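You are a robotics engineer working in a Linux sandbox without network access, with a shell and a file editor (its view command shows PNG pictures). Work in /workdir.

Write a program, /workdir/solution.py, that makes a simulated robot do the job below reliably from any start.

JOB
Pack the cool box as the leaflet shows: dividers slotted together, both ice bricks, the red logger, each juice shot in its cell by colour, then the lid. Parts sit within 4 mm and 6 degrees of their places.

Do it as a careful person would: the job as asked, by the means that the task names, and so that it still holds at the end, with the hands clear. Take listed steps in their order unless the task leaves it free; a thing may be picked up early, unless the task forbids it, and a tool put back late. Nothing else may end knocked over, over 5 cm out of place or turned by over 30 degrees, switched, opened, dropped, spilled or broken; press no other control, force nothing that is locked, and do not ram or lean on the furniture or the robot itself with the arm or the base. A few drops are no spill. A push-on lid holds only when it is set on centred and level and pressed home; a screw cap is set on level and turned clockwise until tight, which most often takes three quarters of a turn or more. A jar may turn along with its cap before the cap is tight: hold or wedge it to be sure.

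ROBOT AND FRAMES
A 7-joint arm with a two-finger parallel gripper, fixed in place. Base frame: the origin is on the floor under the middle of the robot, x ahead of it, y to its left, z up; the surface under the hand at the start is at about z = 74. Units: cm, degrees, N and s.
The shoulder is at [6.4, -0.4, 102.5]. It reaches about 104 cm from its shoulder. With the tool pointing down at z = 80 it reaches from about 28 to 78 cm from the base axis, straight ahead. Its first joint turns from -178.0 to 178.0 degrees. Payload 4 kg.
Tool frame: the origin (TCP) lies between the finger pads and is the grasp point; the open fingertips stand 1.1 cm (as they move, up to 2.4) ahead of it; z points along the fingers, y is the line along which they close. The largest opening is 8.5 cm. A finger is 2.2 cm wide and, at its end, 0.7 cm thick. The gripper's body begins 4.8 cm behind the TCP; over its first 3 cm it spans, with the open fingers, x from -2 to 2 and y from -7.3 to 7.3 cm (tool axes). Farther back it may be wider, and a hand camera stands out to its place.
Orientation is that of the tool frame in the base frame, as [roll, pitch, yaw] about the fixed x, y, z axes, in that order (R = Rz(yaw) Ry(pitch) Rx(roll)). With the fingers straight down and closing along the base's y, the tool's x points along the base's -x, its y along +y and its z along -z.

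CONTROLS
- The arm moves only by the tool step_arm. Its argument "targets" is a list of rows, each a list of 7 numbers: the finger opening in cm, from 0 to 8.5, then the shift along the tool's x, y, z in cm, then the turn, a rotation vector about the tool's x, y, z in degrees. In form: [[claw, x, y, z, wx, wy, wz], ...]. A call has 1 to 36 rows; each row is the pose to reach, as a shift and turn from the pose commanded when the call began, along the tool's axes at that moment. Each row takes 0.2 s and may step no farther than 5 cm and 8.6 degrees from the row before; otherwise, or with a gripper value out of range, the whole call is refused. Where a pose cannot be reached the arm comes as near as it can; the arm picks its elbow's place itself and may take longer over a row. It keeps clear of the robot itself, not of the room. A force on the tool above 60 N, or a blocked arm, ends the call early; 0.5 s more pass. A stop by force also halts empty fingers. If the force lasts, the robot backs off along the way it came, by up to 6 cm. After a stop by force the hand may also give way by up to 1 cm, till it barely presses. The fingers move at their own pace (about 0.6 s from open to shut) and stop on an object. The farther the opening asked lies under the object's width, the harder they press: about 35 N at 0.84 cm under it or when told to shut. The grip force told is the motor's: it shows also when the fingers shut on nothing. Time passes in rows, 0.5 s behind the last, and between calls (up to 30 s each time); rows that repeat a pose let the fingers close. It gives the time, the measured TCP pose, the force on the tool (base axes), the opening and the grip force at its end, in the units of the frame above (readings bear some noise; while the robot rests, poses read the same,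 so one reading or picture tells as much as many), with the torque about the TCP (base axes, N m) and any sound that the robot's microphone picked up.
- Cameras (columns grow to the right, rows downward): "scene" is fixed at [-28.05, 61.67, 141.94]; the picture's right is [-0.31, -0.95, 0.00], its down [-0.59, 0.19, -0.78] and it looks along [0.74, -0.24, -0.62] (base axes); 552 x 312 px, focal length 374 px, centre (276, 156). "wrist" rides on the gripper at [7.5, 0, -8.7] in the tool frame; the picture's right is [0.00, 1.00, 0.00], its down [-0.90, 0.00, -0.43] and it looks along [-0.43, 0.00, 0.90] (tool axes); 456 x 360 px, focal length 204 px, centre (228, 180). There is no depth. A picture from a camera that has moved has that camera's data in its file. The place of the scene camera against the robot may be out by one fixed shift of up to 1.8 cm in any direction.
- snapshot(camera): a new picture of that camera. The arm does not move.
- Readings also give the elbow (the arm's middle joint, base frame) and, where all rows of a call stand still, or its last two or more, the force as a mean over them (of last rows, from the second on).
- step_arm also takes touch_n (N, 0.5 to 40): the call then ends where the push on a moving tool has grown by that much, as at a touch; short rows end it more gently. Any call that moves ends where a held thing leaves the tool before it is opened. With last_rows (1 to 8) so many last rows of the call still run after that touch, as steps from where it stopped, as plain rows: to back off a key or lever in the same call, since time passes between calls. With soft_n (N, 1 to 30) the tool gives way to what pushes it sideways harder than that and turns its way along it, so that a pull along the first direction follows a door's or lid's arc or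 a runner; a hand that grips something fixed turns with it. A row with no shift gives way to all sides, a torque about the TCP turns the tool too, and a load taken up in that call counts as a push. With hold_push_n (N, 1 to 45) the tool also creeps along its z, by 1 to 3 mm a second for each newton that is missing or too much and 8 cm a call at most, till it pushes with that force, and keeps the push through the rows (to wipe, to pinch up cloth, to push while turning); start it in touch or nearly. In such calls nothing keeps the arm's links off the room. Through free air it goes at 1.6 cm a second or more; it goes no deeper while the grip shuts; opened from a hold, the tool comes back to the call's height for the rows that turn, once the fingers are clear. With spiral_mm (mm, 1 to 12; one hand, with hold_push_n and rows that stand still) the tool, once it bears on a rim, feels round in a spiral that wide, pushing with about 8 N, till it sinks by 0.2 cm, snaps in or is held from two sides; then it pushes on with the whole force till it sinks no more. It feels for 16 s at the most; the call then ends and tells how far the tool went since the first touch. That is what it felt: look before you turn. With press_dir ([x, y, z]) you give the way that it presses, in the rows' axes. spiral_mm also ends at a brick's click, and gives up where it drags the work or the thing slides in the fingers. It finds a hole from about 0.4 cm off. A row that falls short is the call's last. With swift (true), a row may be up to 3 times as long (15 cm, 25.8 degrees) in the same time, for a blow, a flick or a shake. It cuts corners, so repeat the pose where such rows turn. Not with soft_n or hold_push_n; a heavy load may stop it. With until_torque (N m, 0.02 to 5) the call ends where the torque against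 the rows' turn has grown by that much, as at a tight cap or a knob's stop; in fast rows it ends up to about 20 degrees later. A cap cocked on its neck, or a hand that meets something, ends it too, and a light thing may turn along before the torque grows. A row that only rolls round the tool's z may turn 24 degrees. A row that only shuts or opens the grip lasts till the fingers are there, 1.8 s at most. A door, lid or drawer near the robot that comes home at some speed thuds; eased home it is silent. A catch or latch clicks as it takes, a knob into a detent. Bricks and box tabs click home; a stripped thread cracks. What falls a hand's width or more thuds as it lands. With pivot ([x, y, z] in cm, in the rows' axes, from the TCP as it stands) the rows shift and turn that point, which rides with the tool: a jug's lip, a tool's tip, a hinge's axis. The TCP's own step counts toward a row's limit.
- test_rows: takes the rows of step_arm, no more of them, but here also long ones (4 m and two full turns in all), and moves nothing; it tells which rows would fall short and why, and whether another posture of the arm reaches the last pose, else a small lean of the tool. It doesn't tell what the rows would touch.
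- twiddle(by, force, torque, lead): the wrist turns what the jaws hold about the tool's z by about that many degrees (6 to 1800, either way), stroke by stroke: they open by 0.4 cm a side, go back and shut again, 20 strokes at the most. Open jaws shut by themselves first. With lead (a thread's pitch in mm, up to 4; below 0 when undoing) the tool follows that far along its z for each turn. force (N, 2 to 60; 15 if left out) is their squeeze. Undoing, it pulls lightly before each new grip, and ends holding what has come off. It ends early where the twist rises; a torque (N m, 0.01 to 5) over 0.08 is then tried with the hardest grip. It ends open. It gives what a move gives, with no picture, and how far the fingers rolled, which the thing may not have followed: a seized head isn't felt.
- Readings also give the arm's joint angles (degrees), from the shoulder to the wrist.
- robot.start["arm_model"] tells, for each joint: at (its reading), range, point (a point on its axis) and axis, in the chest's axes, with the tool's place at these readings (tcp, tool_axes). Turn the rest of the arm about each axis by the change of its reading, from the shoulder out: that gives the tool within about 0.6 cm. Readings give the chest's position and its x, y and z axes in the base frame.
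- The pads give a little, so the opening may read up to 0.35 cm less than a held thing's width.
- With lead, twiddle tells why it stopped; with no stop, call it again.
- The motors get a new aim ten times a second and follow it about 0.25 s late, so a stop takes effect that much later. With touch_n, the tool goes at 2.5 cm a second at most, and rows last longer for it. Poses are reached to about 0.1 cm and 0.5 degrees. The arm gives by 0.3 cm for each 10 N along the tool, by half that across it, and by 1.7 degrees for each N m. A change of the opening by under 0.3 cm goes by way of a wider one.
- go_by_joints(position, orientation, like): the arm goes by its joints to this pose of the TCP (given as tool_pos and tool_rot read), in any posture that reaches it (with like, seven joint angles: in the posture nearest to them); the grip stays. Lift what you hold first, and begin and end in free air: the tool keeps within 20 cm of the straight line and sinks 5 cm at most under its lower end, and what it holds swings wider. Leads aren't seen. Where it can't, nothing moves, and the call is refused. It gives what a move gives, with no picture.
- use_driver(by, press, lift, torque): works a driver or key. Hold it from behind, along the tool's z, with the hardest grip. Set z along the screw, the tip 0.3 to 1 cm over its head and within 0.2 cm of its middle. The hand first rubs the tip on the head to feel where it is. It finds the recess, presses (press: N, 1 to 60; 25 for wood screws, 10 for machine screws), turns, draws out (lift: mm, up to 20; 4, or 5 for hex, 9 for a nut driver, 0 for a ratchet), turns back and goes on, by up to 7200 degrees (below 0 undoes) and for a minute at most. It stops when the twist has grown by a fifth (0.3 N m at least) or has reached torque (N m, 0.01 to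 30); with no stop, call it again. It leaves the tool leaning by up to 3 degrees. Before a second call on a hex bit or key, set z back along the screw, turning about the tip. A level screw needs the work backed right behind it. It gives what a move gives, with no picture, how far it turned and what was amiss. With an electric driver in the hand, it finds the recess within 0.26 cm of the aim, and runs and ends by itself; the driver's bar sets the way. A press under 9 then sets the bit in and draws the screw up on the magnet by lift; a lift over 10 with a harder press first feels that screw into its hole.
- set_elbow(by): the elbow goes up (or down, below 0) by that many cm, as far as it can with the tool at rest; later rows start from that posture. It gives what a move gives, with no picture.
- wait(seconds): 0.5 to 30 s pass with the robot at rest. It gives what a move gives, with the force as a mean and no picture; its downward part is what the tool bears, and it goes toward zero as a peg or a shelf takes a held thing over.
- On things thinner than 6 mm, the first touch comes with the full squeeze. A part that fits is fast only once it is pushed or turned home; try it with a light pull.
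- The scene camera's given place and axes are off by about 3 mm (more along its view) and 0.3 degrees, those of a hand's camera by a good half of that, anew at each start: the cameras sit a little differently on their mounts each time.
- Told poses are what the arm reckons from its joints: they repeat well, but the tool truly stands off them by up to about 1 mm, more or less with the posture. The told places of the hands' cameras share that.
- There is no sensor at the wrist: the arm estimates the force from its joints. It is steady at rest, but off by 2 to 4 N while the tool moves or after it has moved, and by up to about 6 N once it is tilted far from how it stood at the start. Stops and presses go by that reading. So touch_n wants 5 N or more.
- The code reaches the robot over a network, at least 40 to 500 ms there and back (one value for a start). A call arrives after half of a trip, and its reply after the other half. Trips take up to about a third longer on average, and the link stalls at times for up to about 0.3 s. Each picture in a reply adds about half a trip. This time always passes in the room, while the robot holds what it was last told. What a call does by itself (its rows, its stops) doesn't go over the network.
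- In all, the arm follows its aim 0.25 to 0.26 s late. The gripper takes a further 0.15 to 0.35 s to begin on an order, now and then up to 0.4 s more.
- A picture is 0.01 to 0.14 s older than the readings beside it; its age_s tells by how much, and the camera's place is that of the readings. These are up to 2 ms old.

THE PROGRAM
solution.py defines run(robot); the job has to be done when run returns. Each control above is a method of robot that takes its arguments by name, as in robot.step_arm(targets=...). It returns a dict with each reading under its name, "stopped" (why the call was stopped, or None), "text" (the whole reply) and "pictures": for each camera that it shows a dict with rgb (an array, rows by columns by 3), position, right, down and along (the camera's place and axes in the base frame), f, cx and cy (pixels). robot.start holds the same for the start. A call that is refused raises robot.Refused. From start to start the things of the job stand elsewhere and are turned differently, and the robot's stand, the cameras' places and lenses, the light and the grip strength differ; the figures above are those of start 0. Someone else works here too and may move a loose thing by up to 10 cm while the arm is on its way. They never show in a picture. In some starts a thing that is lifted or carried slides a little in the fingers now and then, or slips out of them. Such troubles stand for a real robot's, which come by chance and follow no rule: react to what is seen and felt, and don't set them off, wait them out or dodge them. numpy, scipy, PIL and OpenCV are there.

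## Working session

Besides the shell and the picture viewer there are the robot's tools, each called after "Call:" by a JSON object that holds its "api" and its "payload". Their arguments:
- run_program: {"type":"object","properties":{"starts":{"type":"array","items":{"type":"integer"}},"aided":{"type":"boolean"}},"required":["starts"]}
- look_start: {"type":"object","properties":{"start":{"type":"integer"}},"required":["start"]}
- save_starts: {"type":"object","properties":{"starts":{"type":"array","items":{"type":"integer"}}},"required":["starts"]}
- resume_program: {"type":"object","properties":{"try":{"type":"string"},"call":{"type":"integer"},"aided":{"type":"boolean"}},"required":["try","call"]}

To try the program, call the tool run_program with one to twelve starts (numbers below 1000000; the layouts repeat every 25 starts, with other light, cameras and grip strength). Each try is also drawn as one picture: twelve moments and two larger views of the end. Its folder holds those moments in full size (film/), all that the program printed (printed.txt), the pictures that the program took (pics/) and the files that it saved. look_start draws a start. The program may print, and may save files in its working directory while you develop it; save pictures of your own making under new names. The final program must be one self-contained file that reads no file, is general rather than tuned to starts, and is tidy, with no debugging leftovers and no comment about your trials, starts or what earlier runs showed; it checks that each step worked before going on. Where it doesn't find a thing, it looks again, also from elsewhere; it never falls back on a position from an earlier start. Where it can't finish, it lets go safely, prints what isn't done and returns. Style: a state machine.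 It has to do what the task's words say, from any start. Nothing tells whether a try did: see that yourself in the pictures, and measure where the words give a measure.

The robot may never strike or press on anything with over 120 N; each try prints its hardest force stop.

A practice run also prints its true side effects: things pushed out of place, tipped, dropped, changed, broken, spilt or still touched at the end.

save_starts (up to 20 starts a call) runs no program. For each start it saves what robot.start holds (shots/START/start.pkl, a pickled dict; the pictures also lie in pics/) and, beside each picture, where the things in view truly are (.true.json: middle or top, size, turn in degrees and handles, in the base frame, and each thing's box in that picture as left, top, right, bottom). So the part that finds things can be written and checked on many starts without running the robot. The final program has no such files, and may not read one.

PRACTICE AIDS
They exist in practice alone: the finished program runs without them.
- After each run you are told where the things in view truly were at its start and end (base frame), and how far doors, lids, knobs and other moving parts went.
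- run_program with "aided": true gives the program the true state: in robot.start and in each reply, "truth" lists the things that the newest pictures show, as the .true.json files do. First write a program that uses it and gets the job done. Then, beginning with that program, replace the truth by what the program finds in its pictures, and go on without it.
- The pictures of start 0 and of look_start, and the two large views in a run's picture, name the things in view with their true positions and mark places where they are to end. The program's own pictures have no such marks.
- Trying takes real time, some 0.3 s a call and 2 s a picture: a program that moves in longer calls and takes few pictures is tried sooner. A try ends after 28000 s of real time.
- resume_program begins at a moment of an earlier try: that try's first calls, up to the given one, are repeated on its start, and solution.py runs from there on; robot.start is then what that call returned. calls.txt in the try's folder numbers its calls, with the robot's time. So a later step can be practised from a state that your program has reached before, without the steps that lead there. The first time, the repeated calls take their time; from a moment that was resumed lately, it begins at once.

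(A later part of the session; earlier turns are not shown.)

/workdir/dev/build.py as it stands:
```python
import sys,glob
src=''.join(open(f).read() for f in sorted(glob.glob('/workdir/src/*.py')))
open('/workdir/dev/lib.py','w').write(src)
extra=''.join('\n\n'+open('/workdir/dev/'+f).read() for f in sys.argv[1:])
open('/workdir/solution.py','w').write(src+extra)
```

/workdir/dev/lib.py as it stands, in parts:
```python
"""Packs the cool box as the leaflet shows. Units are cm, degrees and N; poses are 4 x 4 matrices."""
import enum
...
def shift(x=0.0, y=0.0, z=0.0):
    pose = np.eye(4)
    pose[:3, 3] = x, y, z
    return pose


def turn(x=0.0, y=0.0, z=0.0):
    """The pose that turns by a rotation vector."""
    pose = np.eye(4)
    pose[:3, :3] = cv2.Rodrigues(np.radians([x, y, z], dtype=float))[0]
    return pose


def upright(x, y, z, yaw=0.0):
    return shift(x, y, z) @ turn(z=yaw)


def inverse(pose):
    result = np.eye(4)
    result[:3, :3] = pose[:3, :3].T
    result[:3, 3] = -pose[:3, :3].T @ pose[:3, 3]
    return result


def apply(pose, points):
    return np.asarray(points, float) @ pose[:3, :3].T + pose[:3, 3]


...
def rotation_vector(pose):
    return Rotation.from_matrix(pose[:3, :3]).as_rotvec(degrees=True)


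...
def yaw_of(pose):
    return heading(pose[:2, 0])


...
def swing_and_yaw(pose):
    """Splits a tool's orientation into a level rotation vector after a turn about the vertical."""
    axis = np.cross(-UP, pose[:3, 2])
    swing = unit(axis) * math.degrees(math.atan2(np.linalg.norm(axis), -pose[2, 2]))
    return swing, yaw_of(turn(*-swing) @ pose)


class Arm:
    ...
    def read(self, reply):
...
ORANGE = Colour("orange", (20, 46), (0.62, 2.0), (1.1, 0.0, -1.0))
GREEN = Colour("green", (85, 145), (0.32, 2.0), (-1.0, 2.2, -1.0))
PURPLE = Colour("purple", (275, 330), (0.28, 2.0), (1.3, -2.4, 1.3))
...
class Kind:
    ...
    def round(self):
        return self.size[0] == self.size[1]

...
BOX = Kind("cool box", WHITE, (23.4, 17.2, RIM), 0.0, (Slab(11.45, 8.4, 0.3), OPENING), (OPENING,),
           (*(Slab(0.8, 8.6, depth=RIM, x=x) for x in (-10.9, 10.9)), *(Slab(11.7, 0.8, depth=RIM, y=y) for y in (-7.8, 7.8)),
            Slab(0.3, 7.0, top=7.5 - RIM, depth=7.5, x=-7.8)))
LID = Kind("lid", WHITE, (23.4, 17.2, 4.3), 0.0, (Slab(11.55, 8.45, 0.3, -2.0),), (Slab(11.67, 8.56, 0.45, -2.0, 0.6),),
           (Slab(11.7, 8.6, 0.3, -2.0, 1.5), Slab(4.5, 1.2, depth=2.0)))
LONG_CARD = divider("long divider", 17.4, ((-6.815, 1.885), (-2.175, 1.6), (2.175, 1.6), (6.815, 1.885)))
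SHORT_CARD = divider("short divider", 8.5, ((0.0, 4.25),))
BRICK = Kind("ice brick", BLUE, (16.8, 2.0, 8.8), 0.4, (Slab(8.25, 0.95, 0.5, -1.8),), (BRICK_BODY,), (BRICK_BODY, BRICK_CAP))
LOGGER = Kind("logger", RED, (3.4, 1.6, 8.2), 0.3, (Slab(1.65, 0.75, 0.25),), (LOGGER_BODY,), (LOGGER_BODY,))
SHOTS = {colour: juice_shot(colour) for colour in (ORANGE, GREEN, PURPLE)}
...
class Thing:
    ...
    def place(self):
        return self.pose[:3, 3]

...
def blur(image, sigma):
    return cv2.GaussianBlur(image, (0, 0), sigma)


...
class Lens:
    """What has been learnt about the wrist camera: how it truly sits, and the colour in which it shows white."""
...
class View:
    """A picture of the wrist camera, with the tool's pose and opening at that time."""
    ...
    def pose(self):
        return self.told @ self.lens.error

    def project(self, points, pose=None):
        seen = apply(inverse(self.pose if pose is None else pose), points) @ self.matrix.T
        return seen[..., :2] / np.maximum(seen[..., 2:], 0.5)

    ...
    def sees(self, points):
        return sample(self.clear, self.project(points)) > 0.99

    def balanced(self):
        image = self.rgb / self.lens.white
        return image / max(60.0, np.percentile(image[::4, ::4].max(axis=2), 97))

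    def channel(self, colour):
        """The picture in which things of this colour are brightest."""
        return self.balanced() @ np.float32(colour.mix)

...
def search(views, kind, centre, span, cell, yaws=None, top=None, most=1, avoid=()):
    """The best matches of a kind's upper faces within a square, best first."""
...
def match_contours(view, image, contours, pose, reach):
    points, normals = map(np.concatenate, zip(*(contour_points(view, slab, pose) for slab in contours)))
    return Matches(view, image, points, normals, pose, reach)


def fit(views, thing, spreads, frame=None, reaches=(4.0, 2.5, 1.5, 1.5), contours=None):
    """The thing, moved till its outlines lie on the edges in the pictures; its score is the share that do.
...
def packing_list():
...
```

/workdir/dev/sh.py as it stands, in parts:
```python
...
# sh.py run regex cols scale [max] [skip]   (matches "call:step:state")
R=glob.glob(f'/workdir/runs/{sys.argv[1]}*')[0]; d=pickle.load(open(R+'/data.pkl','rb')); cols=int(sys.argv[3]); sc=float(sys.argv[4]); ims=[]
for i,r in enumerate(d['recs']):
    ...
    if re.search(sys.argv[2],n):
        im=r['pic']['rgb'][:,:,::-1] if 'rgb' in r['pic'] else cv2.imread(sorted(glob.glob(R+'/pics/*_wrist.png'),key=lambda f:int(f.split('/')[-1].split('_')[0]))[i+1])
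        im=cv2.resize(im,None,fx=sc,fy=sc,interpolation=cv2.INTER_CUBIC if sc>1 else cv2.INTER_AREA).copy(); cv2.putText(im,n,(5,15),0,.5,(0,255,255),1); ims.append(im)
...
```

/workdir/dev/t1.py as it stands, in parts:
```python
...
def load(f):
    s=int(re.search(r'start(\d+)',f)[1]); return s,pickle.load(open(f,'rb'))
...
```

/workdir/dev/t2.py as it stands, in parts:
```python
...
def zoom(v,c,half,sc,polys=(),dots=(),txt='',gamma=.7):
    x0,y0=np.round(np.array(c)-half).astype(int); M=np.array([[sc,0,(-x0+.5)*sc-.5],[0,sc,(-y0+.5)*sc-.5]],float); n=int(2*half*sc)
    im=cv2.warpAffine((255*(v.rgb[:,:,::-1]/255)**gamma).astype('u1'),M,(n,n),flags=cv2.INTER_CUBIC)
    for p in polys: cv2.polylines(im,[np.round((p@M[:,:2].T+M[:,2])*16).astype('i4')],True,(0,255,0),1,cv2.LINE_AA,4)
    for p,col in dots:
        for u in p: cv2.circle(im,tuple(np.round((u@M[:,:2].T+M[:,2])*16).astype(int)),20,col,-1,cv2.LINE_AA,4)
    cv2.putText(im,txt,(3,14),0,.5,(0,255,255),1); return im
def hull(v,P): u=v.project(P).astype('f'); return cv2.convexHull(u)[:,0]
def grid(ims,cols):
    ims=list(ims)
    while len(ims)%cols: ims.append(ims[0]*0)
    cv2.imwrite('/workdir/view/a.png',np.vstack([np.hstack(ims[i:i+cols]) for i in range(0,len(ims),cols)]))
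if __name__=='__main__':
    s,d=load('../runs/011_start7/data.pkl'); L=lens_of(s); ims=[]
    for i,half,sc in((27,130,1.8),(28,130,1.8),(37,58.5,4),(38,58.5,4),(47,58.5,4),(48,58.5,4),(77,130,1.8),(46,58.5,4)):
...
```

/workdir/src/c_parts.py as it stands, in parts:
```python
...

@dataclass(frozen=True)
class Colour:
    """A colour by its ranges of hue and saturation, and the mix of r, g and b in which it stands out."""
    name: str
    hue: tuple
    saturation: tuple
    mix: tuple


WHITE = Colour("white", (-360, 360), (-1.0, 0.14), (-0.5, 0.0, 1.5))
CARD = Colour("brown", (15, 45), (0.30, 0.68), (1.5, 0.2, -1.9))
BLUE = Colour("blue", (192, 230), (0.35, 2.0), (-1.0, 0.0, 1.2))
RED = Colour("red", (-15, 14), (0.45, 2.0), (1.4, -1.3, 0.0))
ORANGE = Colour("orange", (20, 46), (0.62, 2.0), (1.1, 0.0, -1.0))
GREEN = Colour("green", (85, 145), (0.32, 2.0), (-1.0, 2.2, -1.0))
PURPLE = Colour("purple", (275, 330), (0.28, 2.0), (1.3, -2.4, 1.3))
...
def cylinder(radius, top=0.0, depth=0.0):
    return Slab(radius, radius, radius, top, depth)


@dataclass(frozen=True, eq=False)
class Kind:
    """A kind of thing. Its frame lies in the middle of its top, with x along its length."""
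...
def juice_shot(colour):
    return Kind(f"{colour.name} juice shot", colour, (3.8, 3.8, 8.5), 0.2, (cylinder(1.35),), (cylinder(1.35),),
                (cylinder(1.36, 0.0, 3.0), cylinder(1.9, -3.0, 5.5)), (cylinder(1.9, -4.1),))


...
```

```bash
cd /workdir/dev && cat > u.py <<'EOF'
from lib import *
from t2 import zoom,hull,grid
import pickle,glob,re,sys,time
np.set_printoptions(precision=2,suppress=True,linewidth=200)
NAMES={'cool box':BOX,'lid':LID,'long':LONG_CARD,'short':SHORT_CARD,'brick':BRICK,'logger':LOGGER,'orange':SHOTS[ORANGE],'green':SHOTS[GREEN],'purple':SHOTS[PURPLE]}
def kind_named(n):
    for k,v in NAMES.items():
        if k in n and 'leaf' not in n: return v
STEPS=packing_list()
class Run:
    def __init__(s,path):
        s.path=path; s.name=path.split('/')[-1]; d=pickle.load(open(path+'/data.pkl','rb')); s.recs=d['recs']; s.start=d['start']
        s.files=sorted(glob.glob(path+'/pics/*_wrist.png'),key=lambda f:int(f.split('/')[-1].split('_')[0]))[1:]
        s.lens=Lens(); s.lens.error=s.recs[-1]['error']; s.lens.white=s.recs[-1]['white']
    def view(s,i):
        r=s.recs[i]; return View(s.lens,dict(r['pic'],rgb=cv2.imread(s.files[i])[:,:,::-1]),r['pose'],r['width'])
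    def truth(s,i,kind,near):
        T=[u for u in s.recs[i]['truth'] if kind_named(u['name']) is kind and np.linalg.norm(np.subtract(u['centre'],near)[:2])<2]
        if T: u=T[0]; return Thing(kind,upright(*u['centre'][:2],u['centre'][2]+kind.height/2,u['yaw']),u['tilt'])
def runs(pat): return [Run(p) for p in sorted(glob.glob('/workdir/runs/'+pat)) if glob.glob(p+'/data.pkl')]
EOF
cat > u1.py <<'EOF'
from u import *
ims=[]
for R in runs('017*'):
    for i,r in enumerate(R.recs):
        if r['name']!='aim': continue
        k=STEPS[r['step']].kind; T=R.truth(i,k,r['thing'][:3,3])
        if not T: continue
        vs=[R.view(i-1),R.view(i)]; f=fit(vs,Thing(k,r['thing']),[.5,.5,.5,0,0,4],reaches=(7,4,2.5,1.5,1.5)); e=f.place-T.place
        if abs(e[2])>.4:
            print(R.name,r['step'],k.name,e,round(f.score,2))
            if len(ims)<16 and (k.round and len(ims)<8 or not k.round):
              for v in vs:
                m=match_contours(v,blur(v.channel(k.colour),.6),k.contours,f.pose,1.5); h=40 if k.round else 100
                ims.append(zoom(v,v.project(T.place),h,200/h,[hull(v,apply(T.pose,c.corners)) for c in k.contours],dots=[(m.edges,(255,0,255))],txt=k.name,gamma=.8))
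grid(ims,4)
EOF
python3 u1.py
```

```text
017_start10 1 short divider [ 0.01 -0.1   1.4 ] 0.74
017_start10 2 short divider [ 0.06 -0.09  1.48] 0.72
017_start10 3 short divider [-0.06  0.04  0.59] 0.73
017_start10 8 orange juice shot [0.3  0.11 0.76] 0.66
017_start10 9 orange juice shot [0.25 0.09 0.76] 0.58
017_start10 12 green juice shot [0.24 0.08 0.64] 0.67
017_start10 14 orange juice shot [0.19 0.17 0.88] 0.38
017_start12 8 orange juice shot [ 0.22 -0.16  0.52] 0.7
017_start12 9 orange juice shot [0.33 0.07 0.77] 0.73
017_start14 8 orange juice shot [0.31 0.18 0.79] 0.67
017_start14 8 orange juice shot [0.31 0.17 0.76] 0.65
017_start14 8 orange juice shot [0.31 0.23 0.8 ] 0.69
017_start14 11 orange juice shot [0.36 0.13 0.63] 0.7
017_start4 8 orange juice shot [0.25 0.18 0.63] 0.74
017_start4 9 orange juice shot [0.26 0.05 0.62] 0.68
017_start4 14 orange juice shot [0.26 0.2  0.82] 0.66
```

View /workdir/view/a.png

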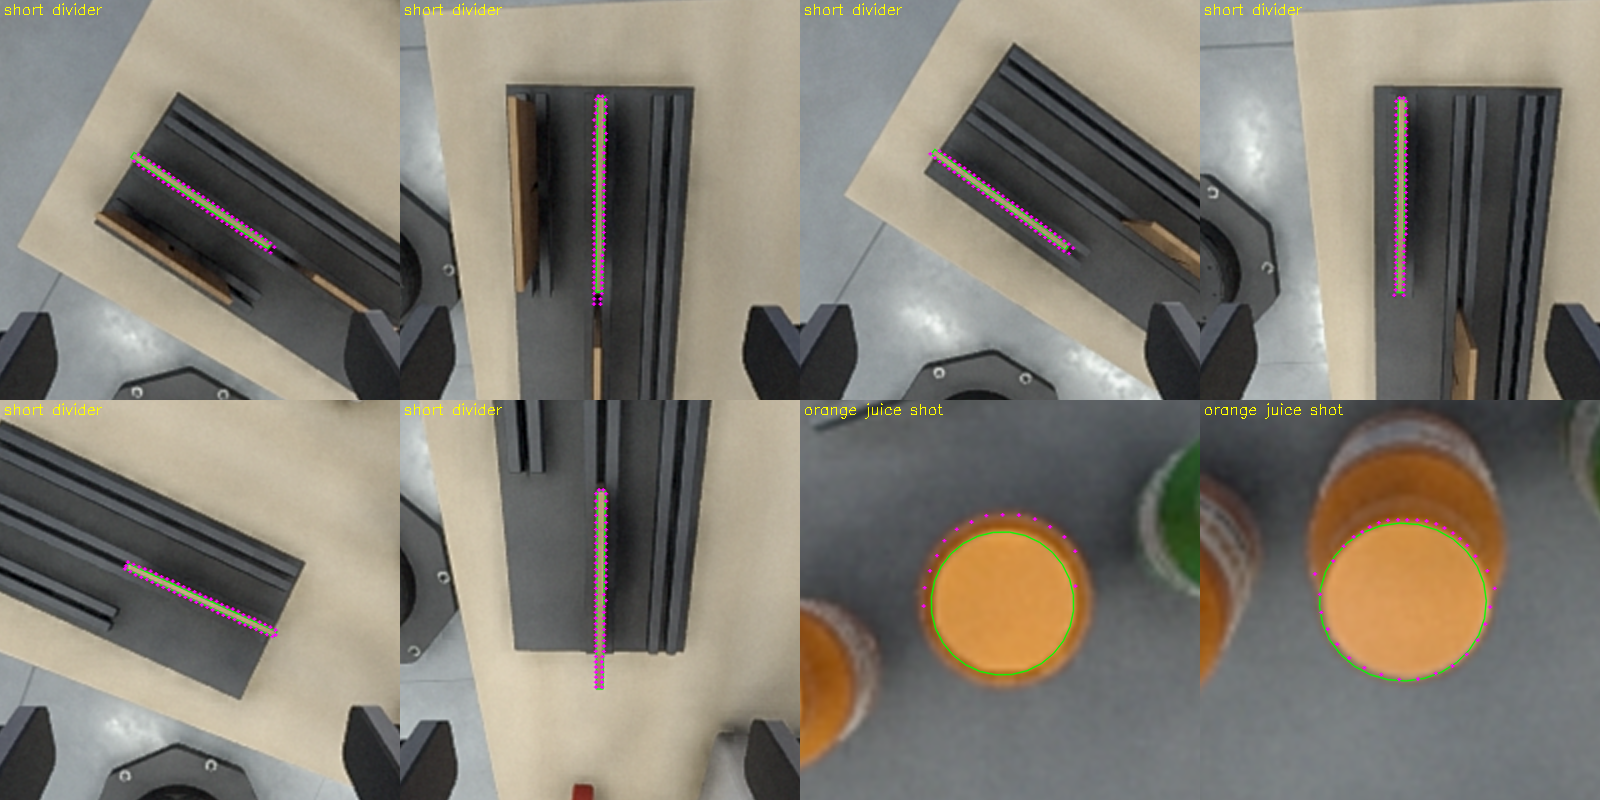

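```bash
cd /workdir/dev && cat > u2.py <<'EOF'
from u import *
ims=[]
def ring(r,z): a=np.linspace(0,2*np.pi,48); return np.c_[r*np.cos(a),r*np.sin(a),a*0+z]
R=runs('017_start4')[0]
for i,r in enumerate(R.recs):
    if r['step'] in(8,12,10) and r['name'] in('locate','aim','align'):
        k=STEPS[r['step']].kind; near=(r['pose']@inverse(r['grasp']))[:3,3] if r['name']=='align' else r['thing'][:3,3]; T=R.truth(i,k,near)
        if not T: continue
        v=R.view(i); h=45 if r['name']!='align' else 60
        if r['name']=='locate':
            o=[u for u in r['truth'] if 'shot' in u['name'] and 8<np.linalg.norm(np.subtract(u['centre'],near)[:2])<13 and u['centre'][2]<79]
            o=[u for u in o if v.sees(np.array([u['centre']]))[0]]
            if not o: continue
            T=R.truth(i,kind_named(o[0]['name']),o[0]['centre'])
        ims.append(zoom(v,v.project(apply(T.pose,[0,0,-3])),h,260/h,[v.project(apply(T.pose,ring(*x)))for x in((1.35,0),(1.9,-3.5),(1.9,-4.6))],txt=r['name'],gamma=.7))
grid(ims,3)
EOF
python3 u2.py
```

```text
(no output)
```

View /workdir/view/a.png

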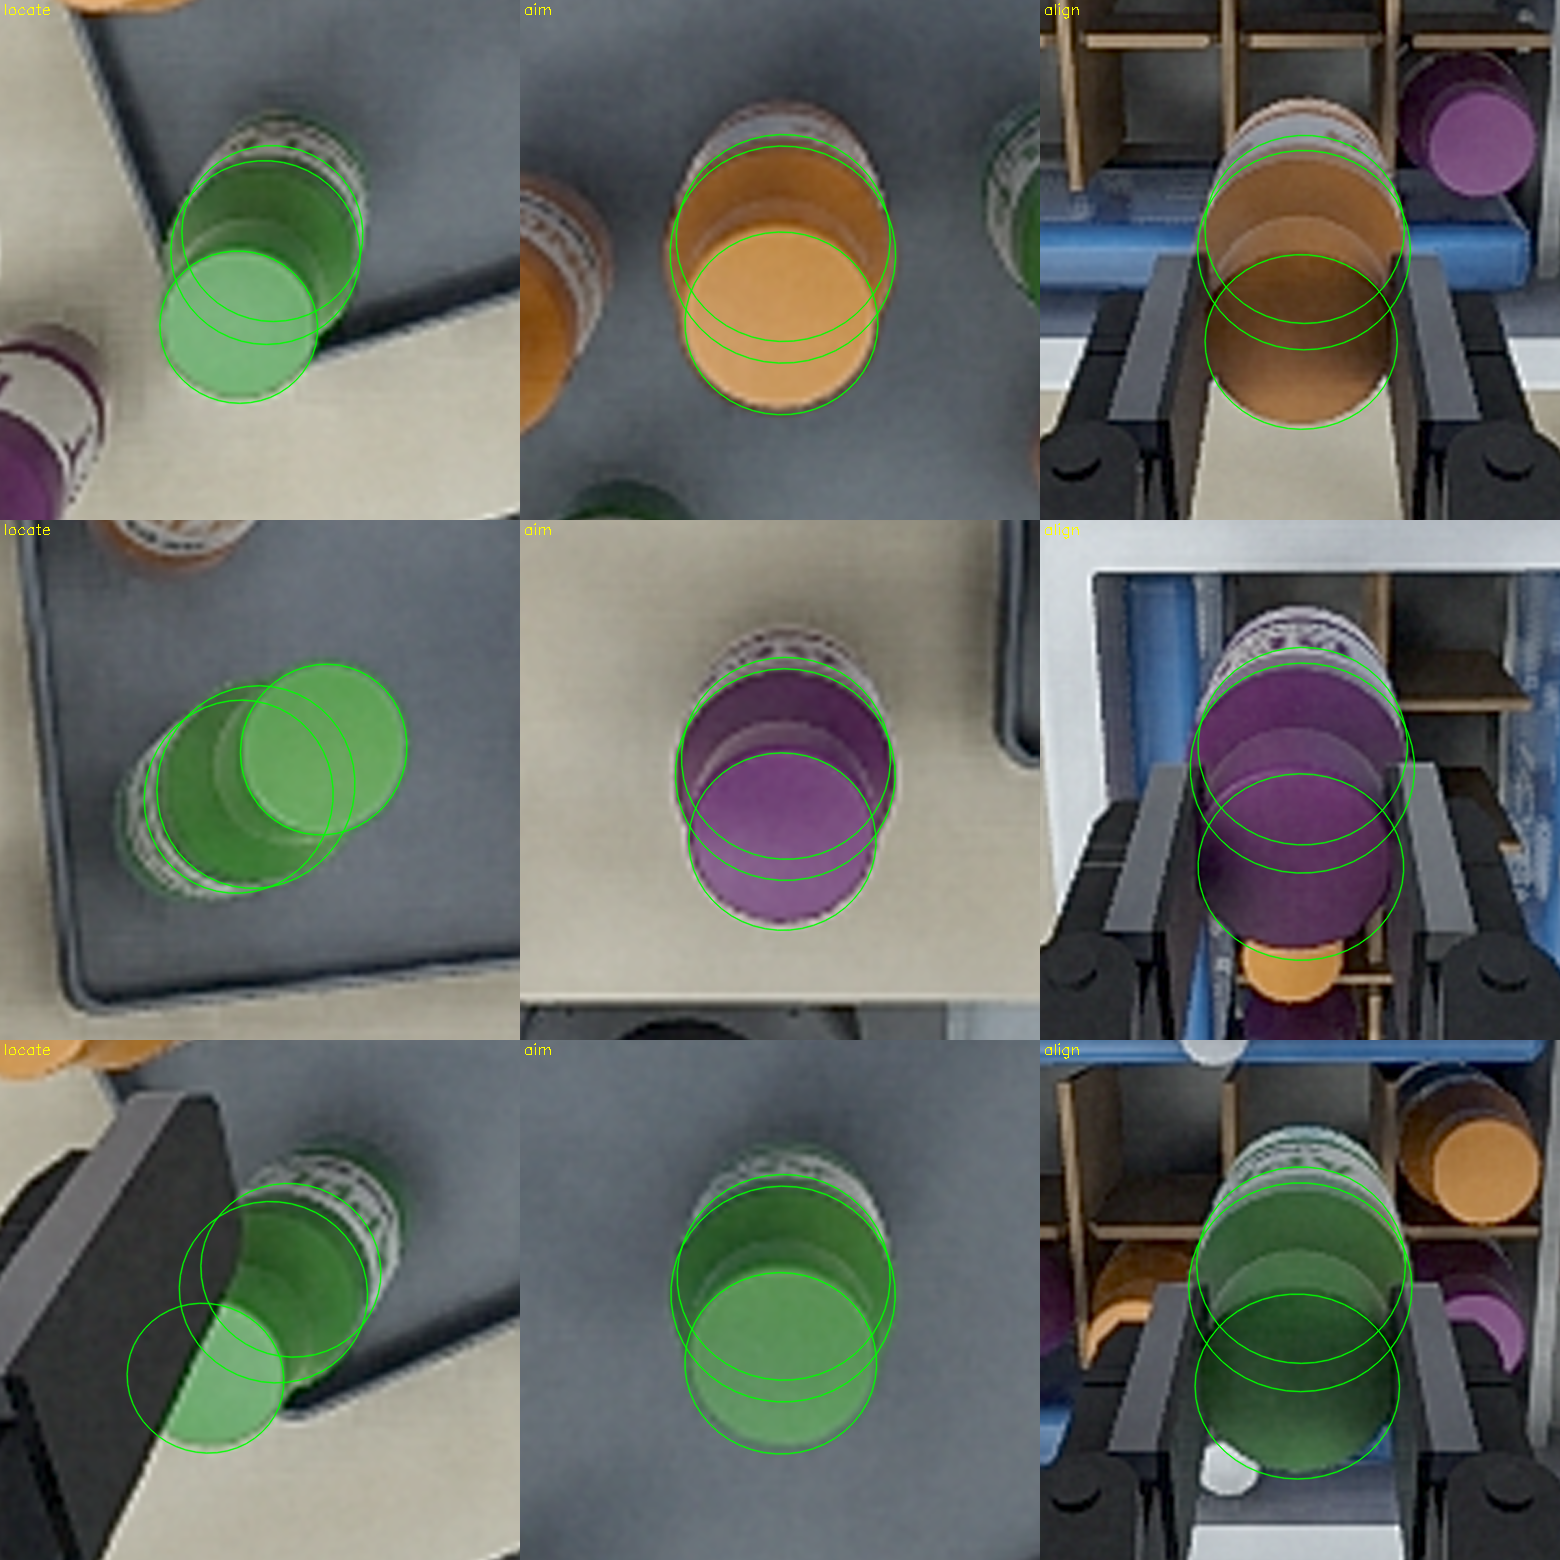

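```bash
cd /workdir && python3 - <<'EOF'
p='src/c_parts.py'; s=open(p).read()
s=s.replace('''@dataclass(frozen=True, eq=False)
class Kind:''','''@dataclass(frozen=True)
class Cone:
    """An outline that widens downward from one circle to another."""
    top_radius: float
    radius: float
    depth: float
    sign: float = 1.0

    @property
    def corners(self):
        return np.concatenate([cylinder(self.top_radius).corners, cylinder(self.radius, -self.depth).corners])


@dataclass(frozen=True, eq=False)
class Kind:''')
s=s.replace('''(cylinder(1.35),), (cylinder(1.35),),
                (cylinder(1.36, 0.0, 3.0), cylinder(1.9, -3.0, 5.5)), (cylinder(1.9, -4.1),))''','''(cylinder(1.35),), (Cone(1.33, 1.9, 3.4),),
                (cylinder(1.36, 0.0, 2.0), cylinder(1.9, -2.0, 6.5)))''')
open(p,'w').write(s)
EOF
python3 dev/build.py log.py; cd dev; cat > u3.py <<'EOF'
from u import *
D=[]
for R in runs('017*'):
    for i,r in enumerate(R.recs):
        if r['step']>15: continue
        k=STEPS[r['step']].kind
        if not k.round: continue
        if r['name']=='aim':
            T=R.truth(i,k,r['thing'][:3,3])
            if T: D.append(('aim',k,[R.view(i-1),R.view(i)],r,T))
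        if r['name']=='align':
            T=R.truth(i,k,(r['pose']@inverse(r['grasp']))[:3,3])
            if T: D.append(('align',k,[R.view(i)],r,T))
for c in (Cone(1.33,1.9,3.4),Cone(1.33,1.87,3.4),Cone(1.3,1.87,3.3),Cone(1.3,1.85,3.5),Cone(1.33,1.9,3.1)):
    E=[];F=[]
    for n,k,vs,r,T in D:
        Y=turn(z=swing_and_yaw(r['pose'])[1])
        if n=='aim':
            f=fit(vs,Thing(k,r['thing']),[.5,.5,.2,0,0,0],reaches=(7,4,2.5,1.5,1.5),contours=(c,)); E.append([*Y[:3,:3].T@(f.place-T.place),f.score])
        else:
            P=shift(*T.place+[.05,0,.1])@Y; f=fit(vs,Thing(k,P),[.2,.04,.3,.3,2,0],P@shift(z=-.7),contours=(c,))
            F.append([*Y[:3,:3].T@(apply(f.pose,[0,0,-4.25])-apply(T.pose,[0,0,-4.25])),rotation_vector(inverse(P)@f.pose)[1],f.score])
    print(c,'\n aim',np.mean(E,0),np.std(E,0),np.min(E,0),np.max(E,0),'\n hand',np.mean(F,0),np.std(F,0),np.min(F,0),np.max(F,0))
EOF
python3 u3.py; grep -A12 '^AIM 0' ../runs/017_start4/log.txt | cut -c1-140
```

```text
Cone(top_radius=1.33, radius=1.9, depth=3.4, sign=1.0) 
 aim [-0.   -0.01 -0.1   0.92] [0.08 0.04 0.23 0.1 ] [-0.2  -0.11 -0.68  0.67] [0.12 0.04 0.13 1.  ] 
 hand [ 0.02  0.01 -0.03  0.25  0.8 ] [0.1  0.04 0.11 1.38 0.09] [-0.22 -0.05 -0.3  -1.97  0.58] [0.22 0.12 0.15 3.19 0.95]
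Cone(top_radius=1.33, radius=1.87, depth=3.4, sign=1.0) 
 aim [ 0.03 -0.01 -0.02  0.93] [0.08 0.04 0.22 0.09] [-0.17 -0.11 -0.6   0.75] [0.14 0.04 0.2  1.  ] 
 hand [0.07 0.01 0.05 0.11 0.81] [0.1  0.04 0.11 1.28 0.09] [-0.16 -0.07 -0.24 -2.22  0.61] [0.26 0.12 0.24 2.7  0.93]
Cone(top_radius=1.3, radius=1.87, depth=3.3, sign=1.0) 
 aim [ 0.03 -0.01  0.04  0.93] [0.08 0.04 0.22 0.1 ] [-0.16 -0.11 -0.53  0.67] [0.14 0.04 0.26 1.  ] 
 hand [ 0.11  0.    0.1  -0.46  0.82] [0.11 0.05 0.1  1.36 0.08] [-0.11 -0.13 -0.14 -2.75  0.67] [0.33 0.12 0.3  2.36 0.95]
Cone(top_radius=1.3, radius=1.85, depth=3.5, sign=1.0) 
 aim [ 0.04 -0.02  0.11  0.92] [0.07 0.04 0.2  0.08] [-0.14 -0.11 -0.43  0.75] [0.16 0.04 0.37 1.  ] 
 hand [0.08 0.01 0.12 0.13 0.8 ] [0.11 0.05 0.11 1.17 0.08] [-0.14 -0.07 -0.13 -2.32  0.53] [0.27 0.12 0.29 2.55 0.91]
Cone(top_radius=1.33, radius=1.9, depth=3.1, sign=1.0) 
 aim [-0.   -0.01 -0.14  0.9 ] [0.08 0.04 0.23 0.1 ] [-0.19 -0.11 -0.7   0.68] [0.13 0.04 0.09 1.  ] 
 hand [ 0.1   0.01  0.02 -0.53  0.8 ] [0.1  0.04 0.11 1.08 0.1 ] [-0.11 -0.04 -0.18 -2.22  0.56] [0.35 0.1  0.33 1.85 0.97]
AIM 0 long divider call 18 t 48.1
      fit long divi 0.75 d[-0.06 -0.03  0.01][-0.   0.   0.6] err[ 0.03 -0.04  0.01] yaw-0.1 tilt0.0/0
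      fit long divi 0.97 d[ 0.01 -0.03  0.  ][-0.    0.   -0.04] err[ 0.04 -0.07  0.01] yaw-0.1 tilt0.0/0
PICK 0 long divider call 21 t 53.9
    width 0.28 tilt 10 roll 61 lean 0.0
CARRY 0 long divider call 25 t 61.7
ALIGN 0 long divider call 27 t 69.5
      fit long divi 0.95 d[ 0.07  0.01 -0.59][-0.01 -0.3   0.14] err[0.19 0.06 0.61] yaw-0.4 tilt0.5/1
      fit long divi 0.99 d[-0.13 -0.   -1.27][-0.19 -0.31  0.11] err[-0.02  0.04 -0.07] yaw-0.5 tilt0.6/1
      fit cool box 0.99 d[-0.02 -0.01 -0.  ][ 0.   -0.    0.04] err[-0.05  0.01 -0.  ] yaw0.3 tilt0.0/0
    held err[0.18 0.06 0.62] yaw-0.4 tilt0.5/1 w 0.28
INSERT 0 long divider call 28 t 69.5
    call 33 stopped in row 15: the force on the tool changed by as much as was asked; the commanded po [-0.8 -0.2  1.3] 0.28 
```

```bash
cd /workdir/dev; cat > u4.py <<'EOF'
exec(open('u3.py').read().split('for c in')[0])
import dataclasses
c=Cone(1.33,1.88,3.4)
for sz,mix in((.2,0),(.03,0),(.1,0),(.1,1),(.2,1)):
    E=[];F=[]
    for n,k,vs,r,T in D:
        Y=turn(z=swing_and_yaw(r['pose'])[1])
        if mix: # saturation-like channel
            View.channel=lambda s,col:(lambda b:(b@np.float32(col.mix))/(0.35+b.max(axis=2)))(s.balanced())
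        if n=='aim':
            f=fit(vs,Thing(k,r['thing']),[.5,.5,sz,0,0,0],reaches=(7,4,2.5,1.5,1.5),contours=(c,)); E.append([*Y[:3,:3].T@(f.place-T.place),f.score])
            if sz==.2 and abs(E[-1][2])>.3: print(k.name,np.array(E[-1]),T.place[2])
        else:
            P=shift(*T.place+[.05,0,.1])@Y; f=fit(vs,Thing(k,P),[.15,.04,.3,.3,.7,0],P@shift(z=-.7),contours=(c,))
            F.append([*Y[:3,:3].T@(apply(f.pose,[0,0,-4.25])-apply(T.pose,[0,0,-4.25])),rotation_vector(inverse(P)@f.pose)[1],f.score])
    print(sz,mix,'\n aim',np.mean(E,0),np.std(E,0),np.min(E,0),np.max(E,0),'\n hand',np.mean(F,0),np.std(F,0),np.min(F,0),np.max(F,0))
EOF
python3 u4.py
```

```text
purple juice shot [-0.13  0.02 -0.57  0.74] 82.45
green juice shot [-0.08 -0.05 -0.36  0.75] 82.45
purple juice shot [-0.17  0.   -0.56  0.81] 82.45
green juice shot [-0.11 -0.11 -0.51  0.75] 82.45
purple juice shot [-0.18  0.01 -0.61  0.79] 82.45
0.2 0 
 aim [ 0.02 -0.01 -0.05  0.93] [0.08 0.04 0.22 0.09] [-0.18 -0.11 -0.61  0.74] [0.13 0.04 0.17 1.  ] 
 hand [0.05 0.01 0.   0.01 0.81] [0.1  0.04 0.17 0.3  0.09] [-0.18 -0.06 -0.34 -0.53  0.61] [0.24 0.13 0.32 0.63 0.95]
0.03 0 
 aim [ 0.05 -0.01  0.01  0.87] [0.07 0.04 0.16 0.13] [-0.05 -0.11 -0.16  0.51] [0.22 0.06 0.25 0.99] 
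 hand [0.05 0.01 0.   0.01 0.81] [0.1  0.04 0.17 0.3  0.09] [-0.18 -0.06 -0.34 -0.53  0.61] [0.24 0.13 0.32 0.63 0.95]
0.1 0 
 aim [ 0.04 -0.01  0.02  0.91] [0.05 0.04 0.09 0.13] [-0.05 -0.11 -0.27  0.61] [0.16 0.04 0.14 1.  ] 
 hand [0.05 0.01 0.   0.01 0.81] [0.1  0.04 0.17 0.3  0.09] [-0.18 -0.06 -0.34 -0.53  0.61] [0.24 0.13 0.32 0.63 0.95]
0.1 1 
 aim [ 0.05 -0.01  0.13  0.95] [0.05 0.04 0.12 0.05] [-0.04 -0.12 -0.18  0.82] [0.16 0.04 0.33 1.  ] 
 hand [-0.01 -0.01 -0.06  0.16  0.9 ] [0.12 0.04 0.17 0.37 0.08] [-0.16 -0.08 -0.4  -0.52  0.67] [0.25 0.09 0.21 0.67 1.  ]
orange juice shot [0.05 0.   0.37 0.95] 82.85
purple juice shot [-0.07  0.01 -0.34  0.92] 82.45
orange juice shot [0.02 0.04 0.42 0.96] 82.85
orange juice shot [ 0.13 -0.    0.38  0.93] 82.85
orange juice shot [ 0.1  -0.01  0.32  0.93] 82.85
orange juice shot [ 0.13 -0.02  0.41  0.94] 82.85
orange juice shot [ 0.12 -0.11  0.43  0.92] 82.85
orange juice shot [ 0.16 -0.07  0.44  0.96] 82.85
orange juice shot [0.08 0.03 0.3  0.92] 82.85
0.2 1 
 aim [ 0.06 -0.01  0.16  0.96] [0.06 0.04 0.18 0.04] [-0.07 -0.12 -0.34  0.82] [0.18 0.04 0.44 1.  ] 
 hand [-0.01 -0.01 -0.06  0.16  0.9 ] [0.12 0.04 0.17 0.37 0.08] [-0.16 -0.08 -0.4  -0.52  0.67] [0.25 0.09 0.21 0.67 1.  ]
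```

```bash
cd /workdir/dev; cat > u5.py <<'EOF'
from u import *
from collections import defaultdict
S=defaultdict(list)
H=np.arange(-1.5,1.6,.5)
t0=time.time()
for R in runs('017*'):
    ch=[i for i,r in enumerate(R.recs) if r['name']=='check'][::2]
    for n,i in enumerate(ch):
        r=R.recs[i]; st=STEPS[r['step']]; k=st.kind; vs=[R.view(i),R.view(i+1)]; box=Thing(BOX,r['box'])
        if k is not LID: box=fit(vs,box,[.4,.4,0,0,0,1.5],reaches=(7,4,2.5,1.5,1.5))
        def scan(st,H):
            P=box.pose@st.place; y=yaw_of(P); o=[]
            for h in H:
                F=search(vs,st.kind,P[:3,3],1.0,.12,(y-9,y+9),P[2,3]+h); o.append(F[0] if F else Thing(st.kind,P))
            return o
        o=scan(st,H); b=max(o,key=lambda t:t.score); T=R.truth(i,k,b.place) or R.truth(i+1,k,b.place)
        f=fit(vs,o[3],[.3,.3,.5,0,0,3],reaches=(2.5,1.5,1.5))
        neg=max(t.score for t in scan(STEPS[r['step']+1],(0,1,2))) if r['step']<15 else 0
        if T: S[k.name].append([*[t.score for t in o],*box.pose[:3,:3].T@(o[3].place-T.place),*box.pose[:3,:3].T@(f.place-T.place),f.score,neg])
for k,v in S.items():
    v=np.array(v); print(k,len(v),'\n  scores',v[:,:7].mean(0),'min',v[:,3].min().round(2),'argmax',np.bincount(v[:,:7].argmax(1),minlength=7),'neg next',v[:,-1].max().round(2),'\n  search err',np.abs(v[:,7:9]).max(0),'fit err',v[:,10:13].min(0),v[:,10:13].max(0),'fit score',v[:,13].min().round(2))
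print(time.time()-t0)
EOF
python3 u5.py
```

```text
long divider 4 
  scores [0.35 0.54 0.65 0.52 0.23 0.14 0.18] min 0.45 argmax [0 0 4 0 0 0 0] neg next 0.0 
  search err [0.08 0.04] fit err [-0.12 -0.03 -0.25] [ 0.17  0.03 -0.16] fit score 0.53
short divider 12 
  scores [0.33 0.4  0.69 0.7  0.42 0.18 0.23] min 0.62 argmax [0 0 5 7 0 0 0] neg next 0.0 
  search err [0.09 0.19] fit err [-0.09 -0.08 -0.19] [0.09 0.08 0.01] fit score 0.58
ice brick 8 
  scores [0.6  0.62 0.69 0.74 0.7  0.56 0.44] min 0.65 argmax [0 0 0 8 0 0 0] neg next 0.0 
  search err [0.13 0.2 ] fit err [-0.05 -0.07 -0.24] [ 0.07  0.04 -0.03] fit score 0.57
logger 4 
  scores [0.69 0.79 0.86 0.87 0.79 0.6  0.53] min 0.86 argmax [0 0 0 4 0 0 0] neg next 0.0 
  search err [0.16 0.11] fit err [ 0.07 -0.1  -0.01] [0.09 0.04 0.05] fit score 0.65
orange juice shot 16 
  scores [0.61 0.71 0.84 0.87 0.8  0.67 0.62] min 0.82 argmax [ 0  0  1 15  0  0  0] neg next 0.07 
  search err [0.1  0.11] fit err [-0.05 -0.06 -0.05] [0.09 0.07 0.19] fit score 0.65
purple juice shot 4 
  scores [0.63 0.71 0.8  0.82 0.76 0.6  0.54] min 0.68 argmax [0 0 1 3 0 0 0] neg next 0.0 
  search err [0.12 0.1 ] fit err [-0.02 -0.08 -0.03] [0.1  0.04 0.07] fit score 0.54
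green juice shot 8 
  scores [0.61 0.74 0.86 0.88 0.82 0.65 0.55] min 0.87 argmax [0 0 0 8 0 0 0] neg next 0.0 
  search err [0.11 0.07] fit err [-0.05 -0.02  0.01] [0.08 0.07 0.25] fit score 0.7
lid 3 
  scores [0.24 0.28 0.36 0.66 0.47 0.32 0.24] min 0.63 argmax [0 0 0 3 0 0 0] neg next 0.0 
  search err [0.05 0.03] fit err [-0.08 -0.04  0.03] [0.06 0.02 0.12] fit score 0.94
122.14867448806763
```

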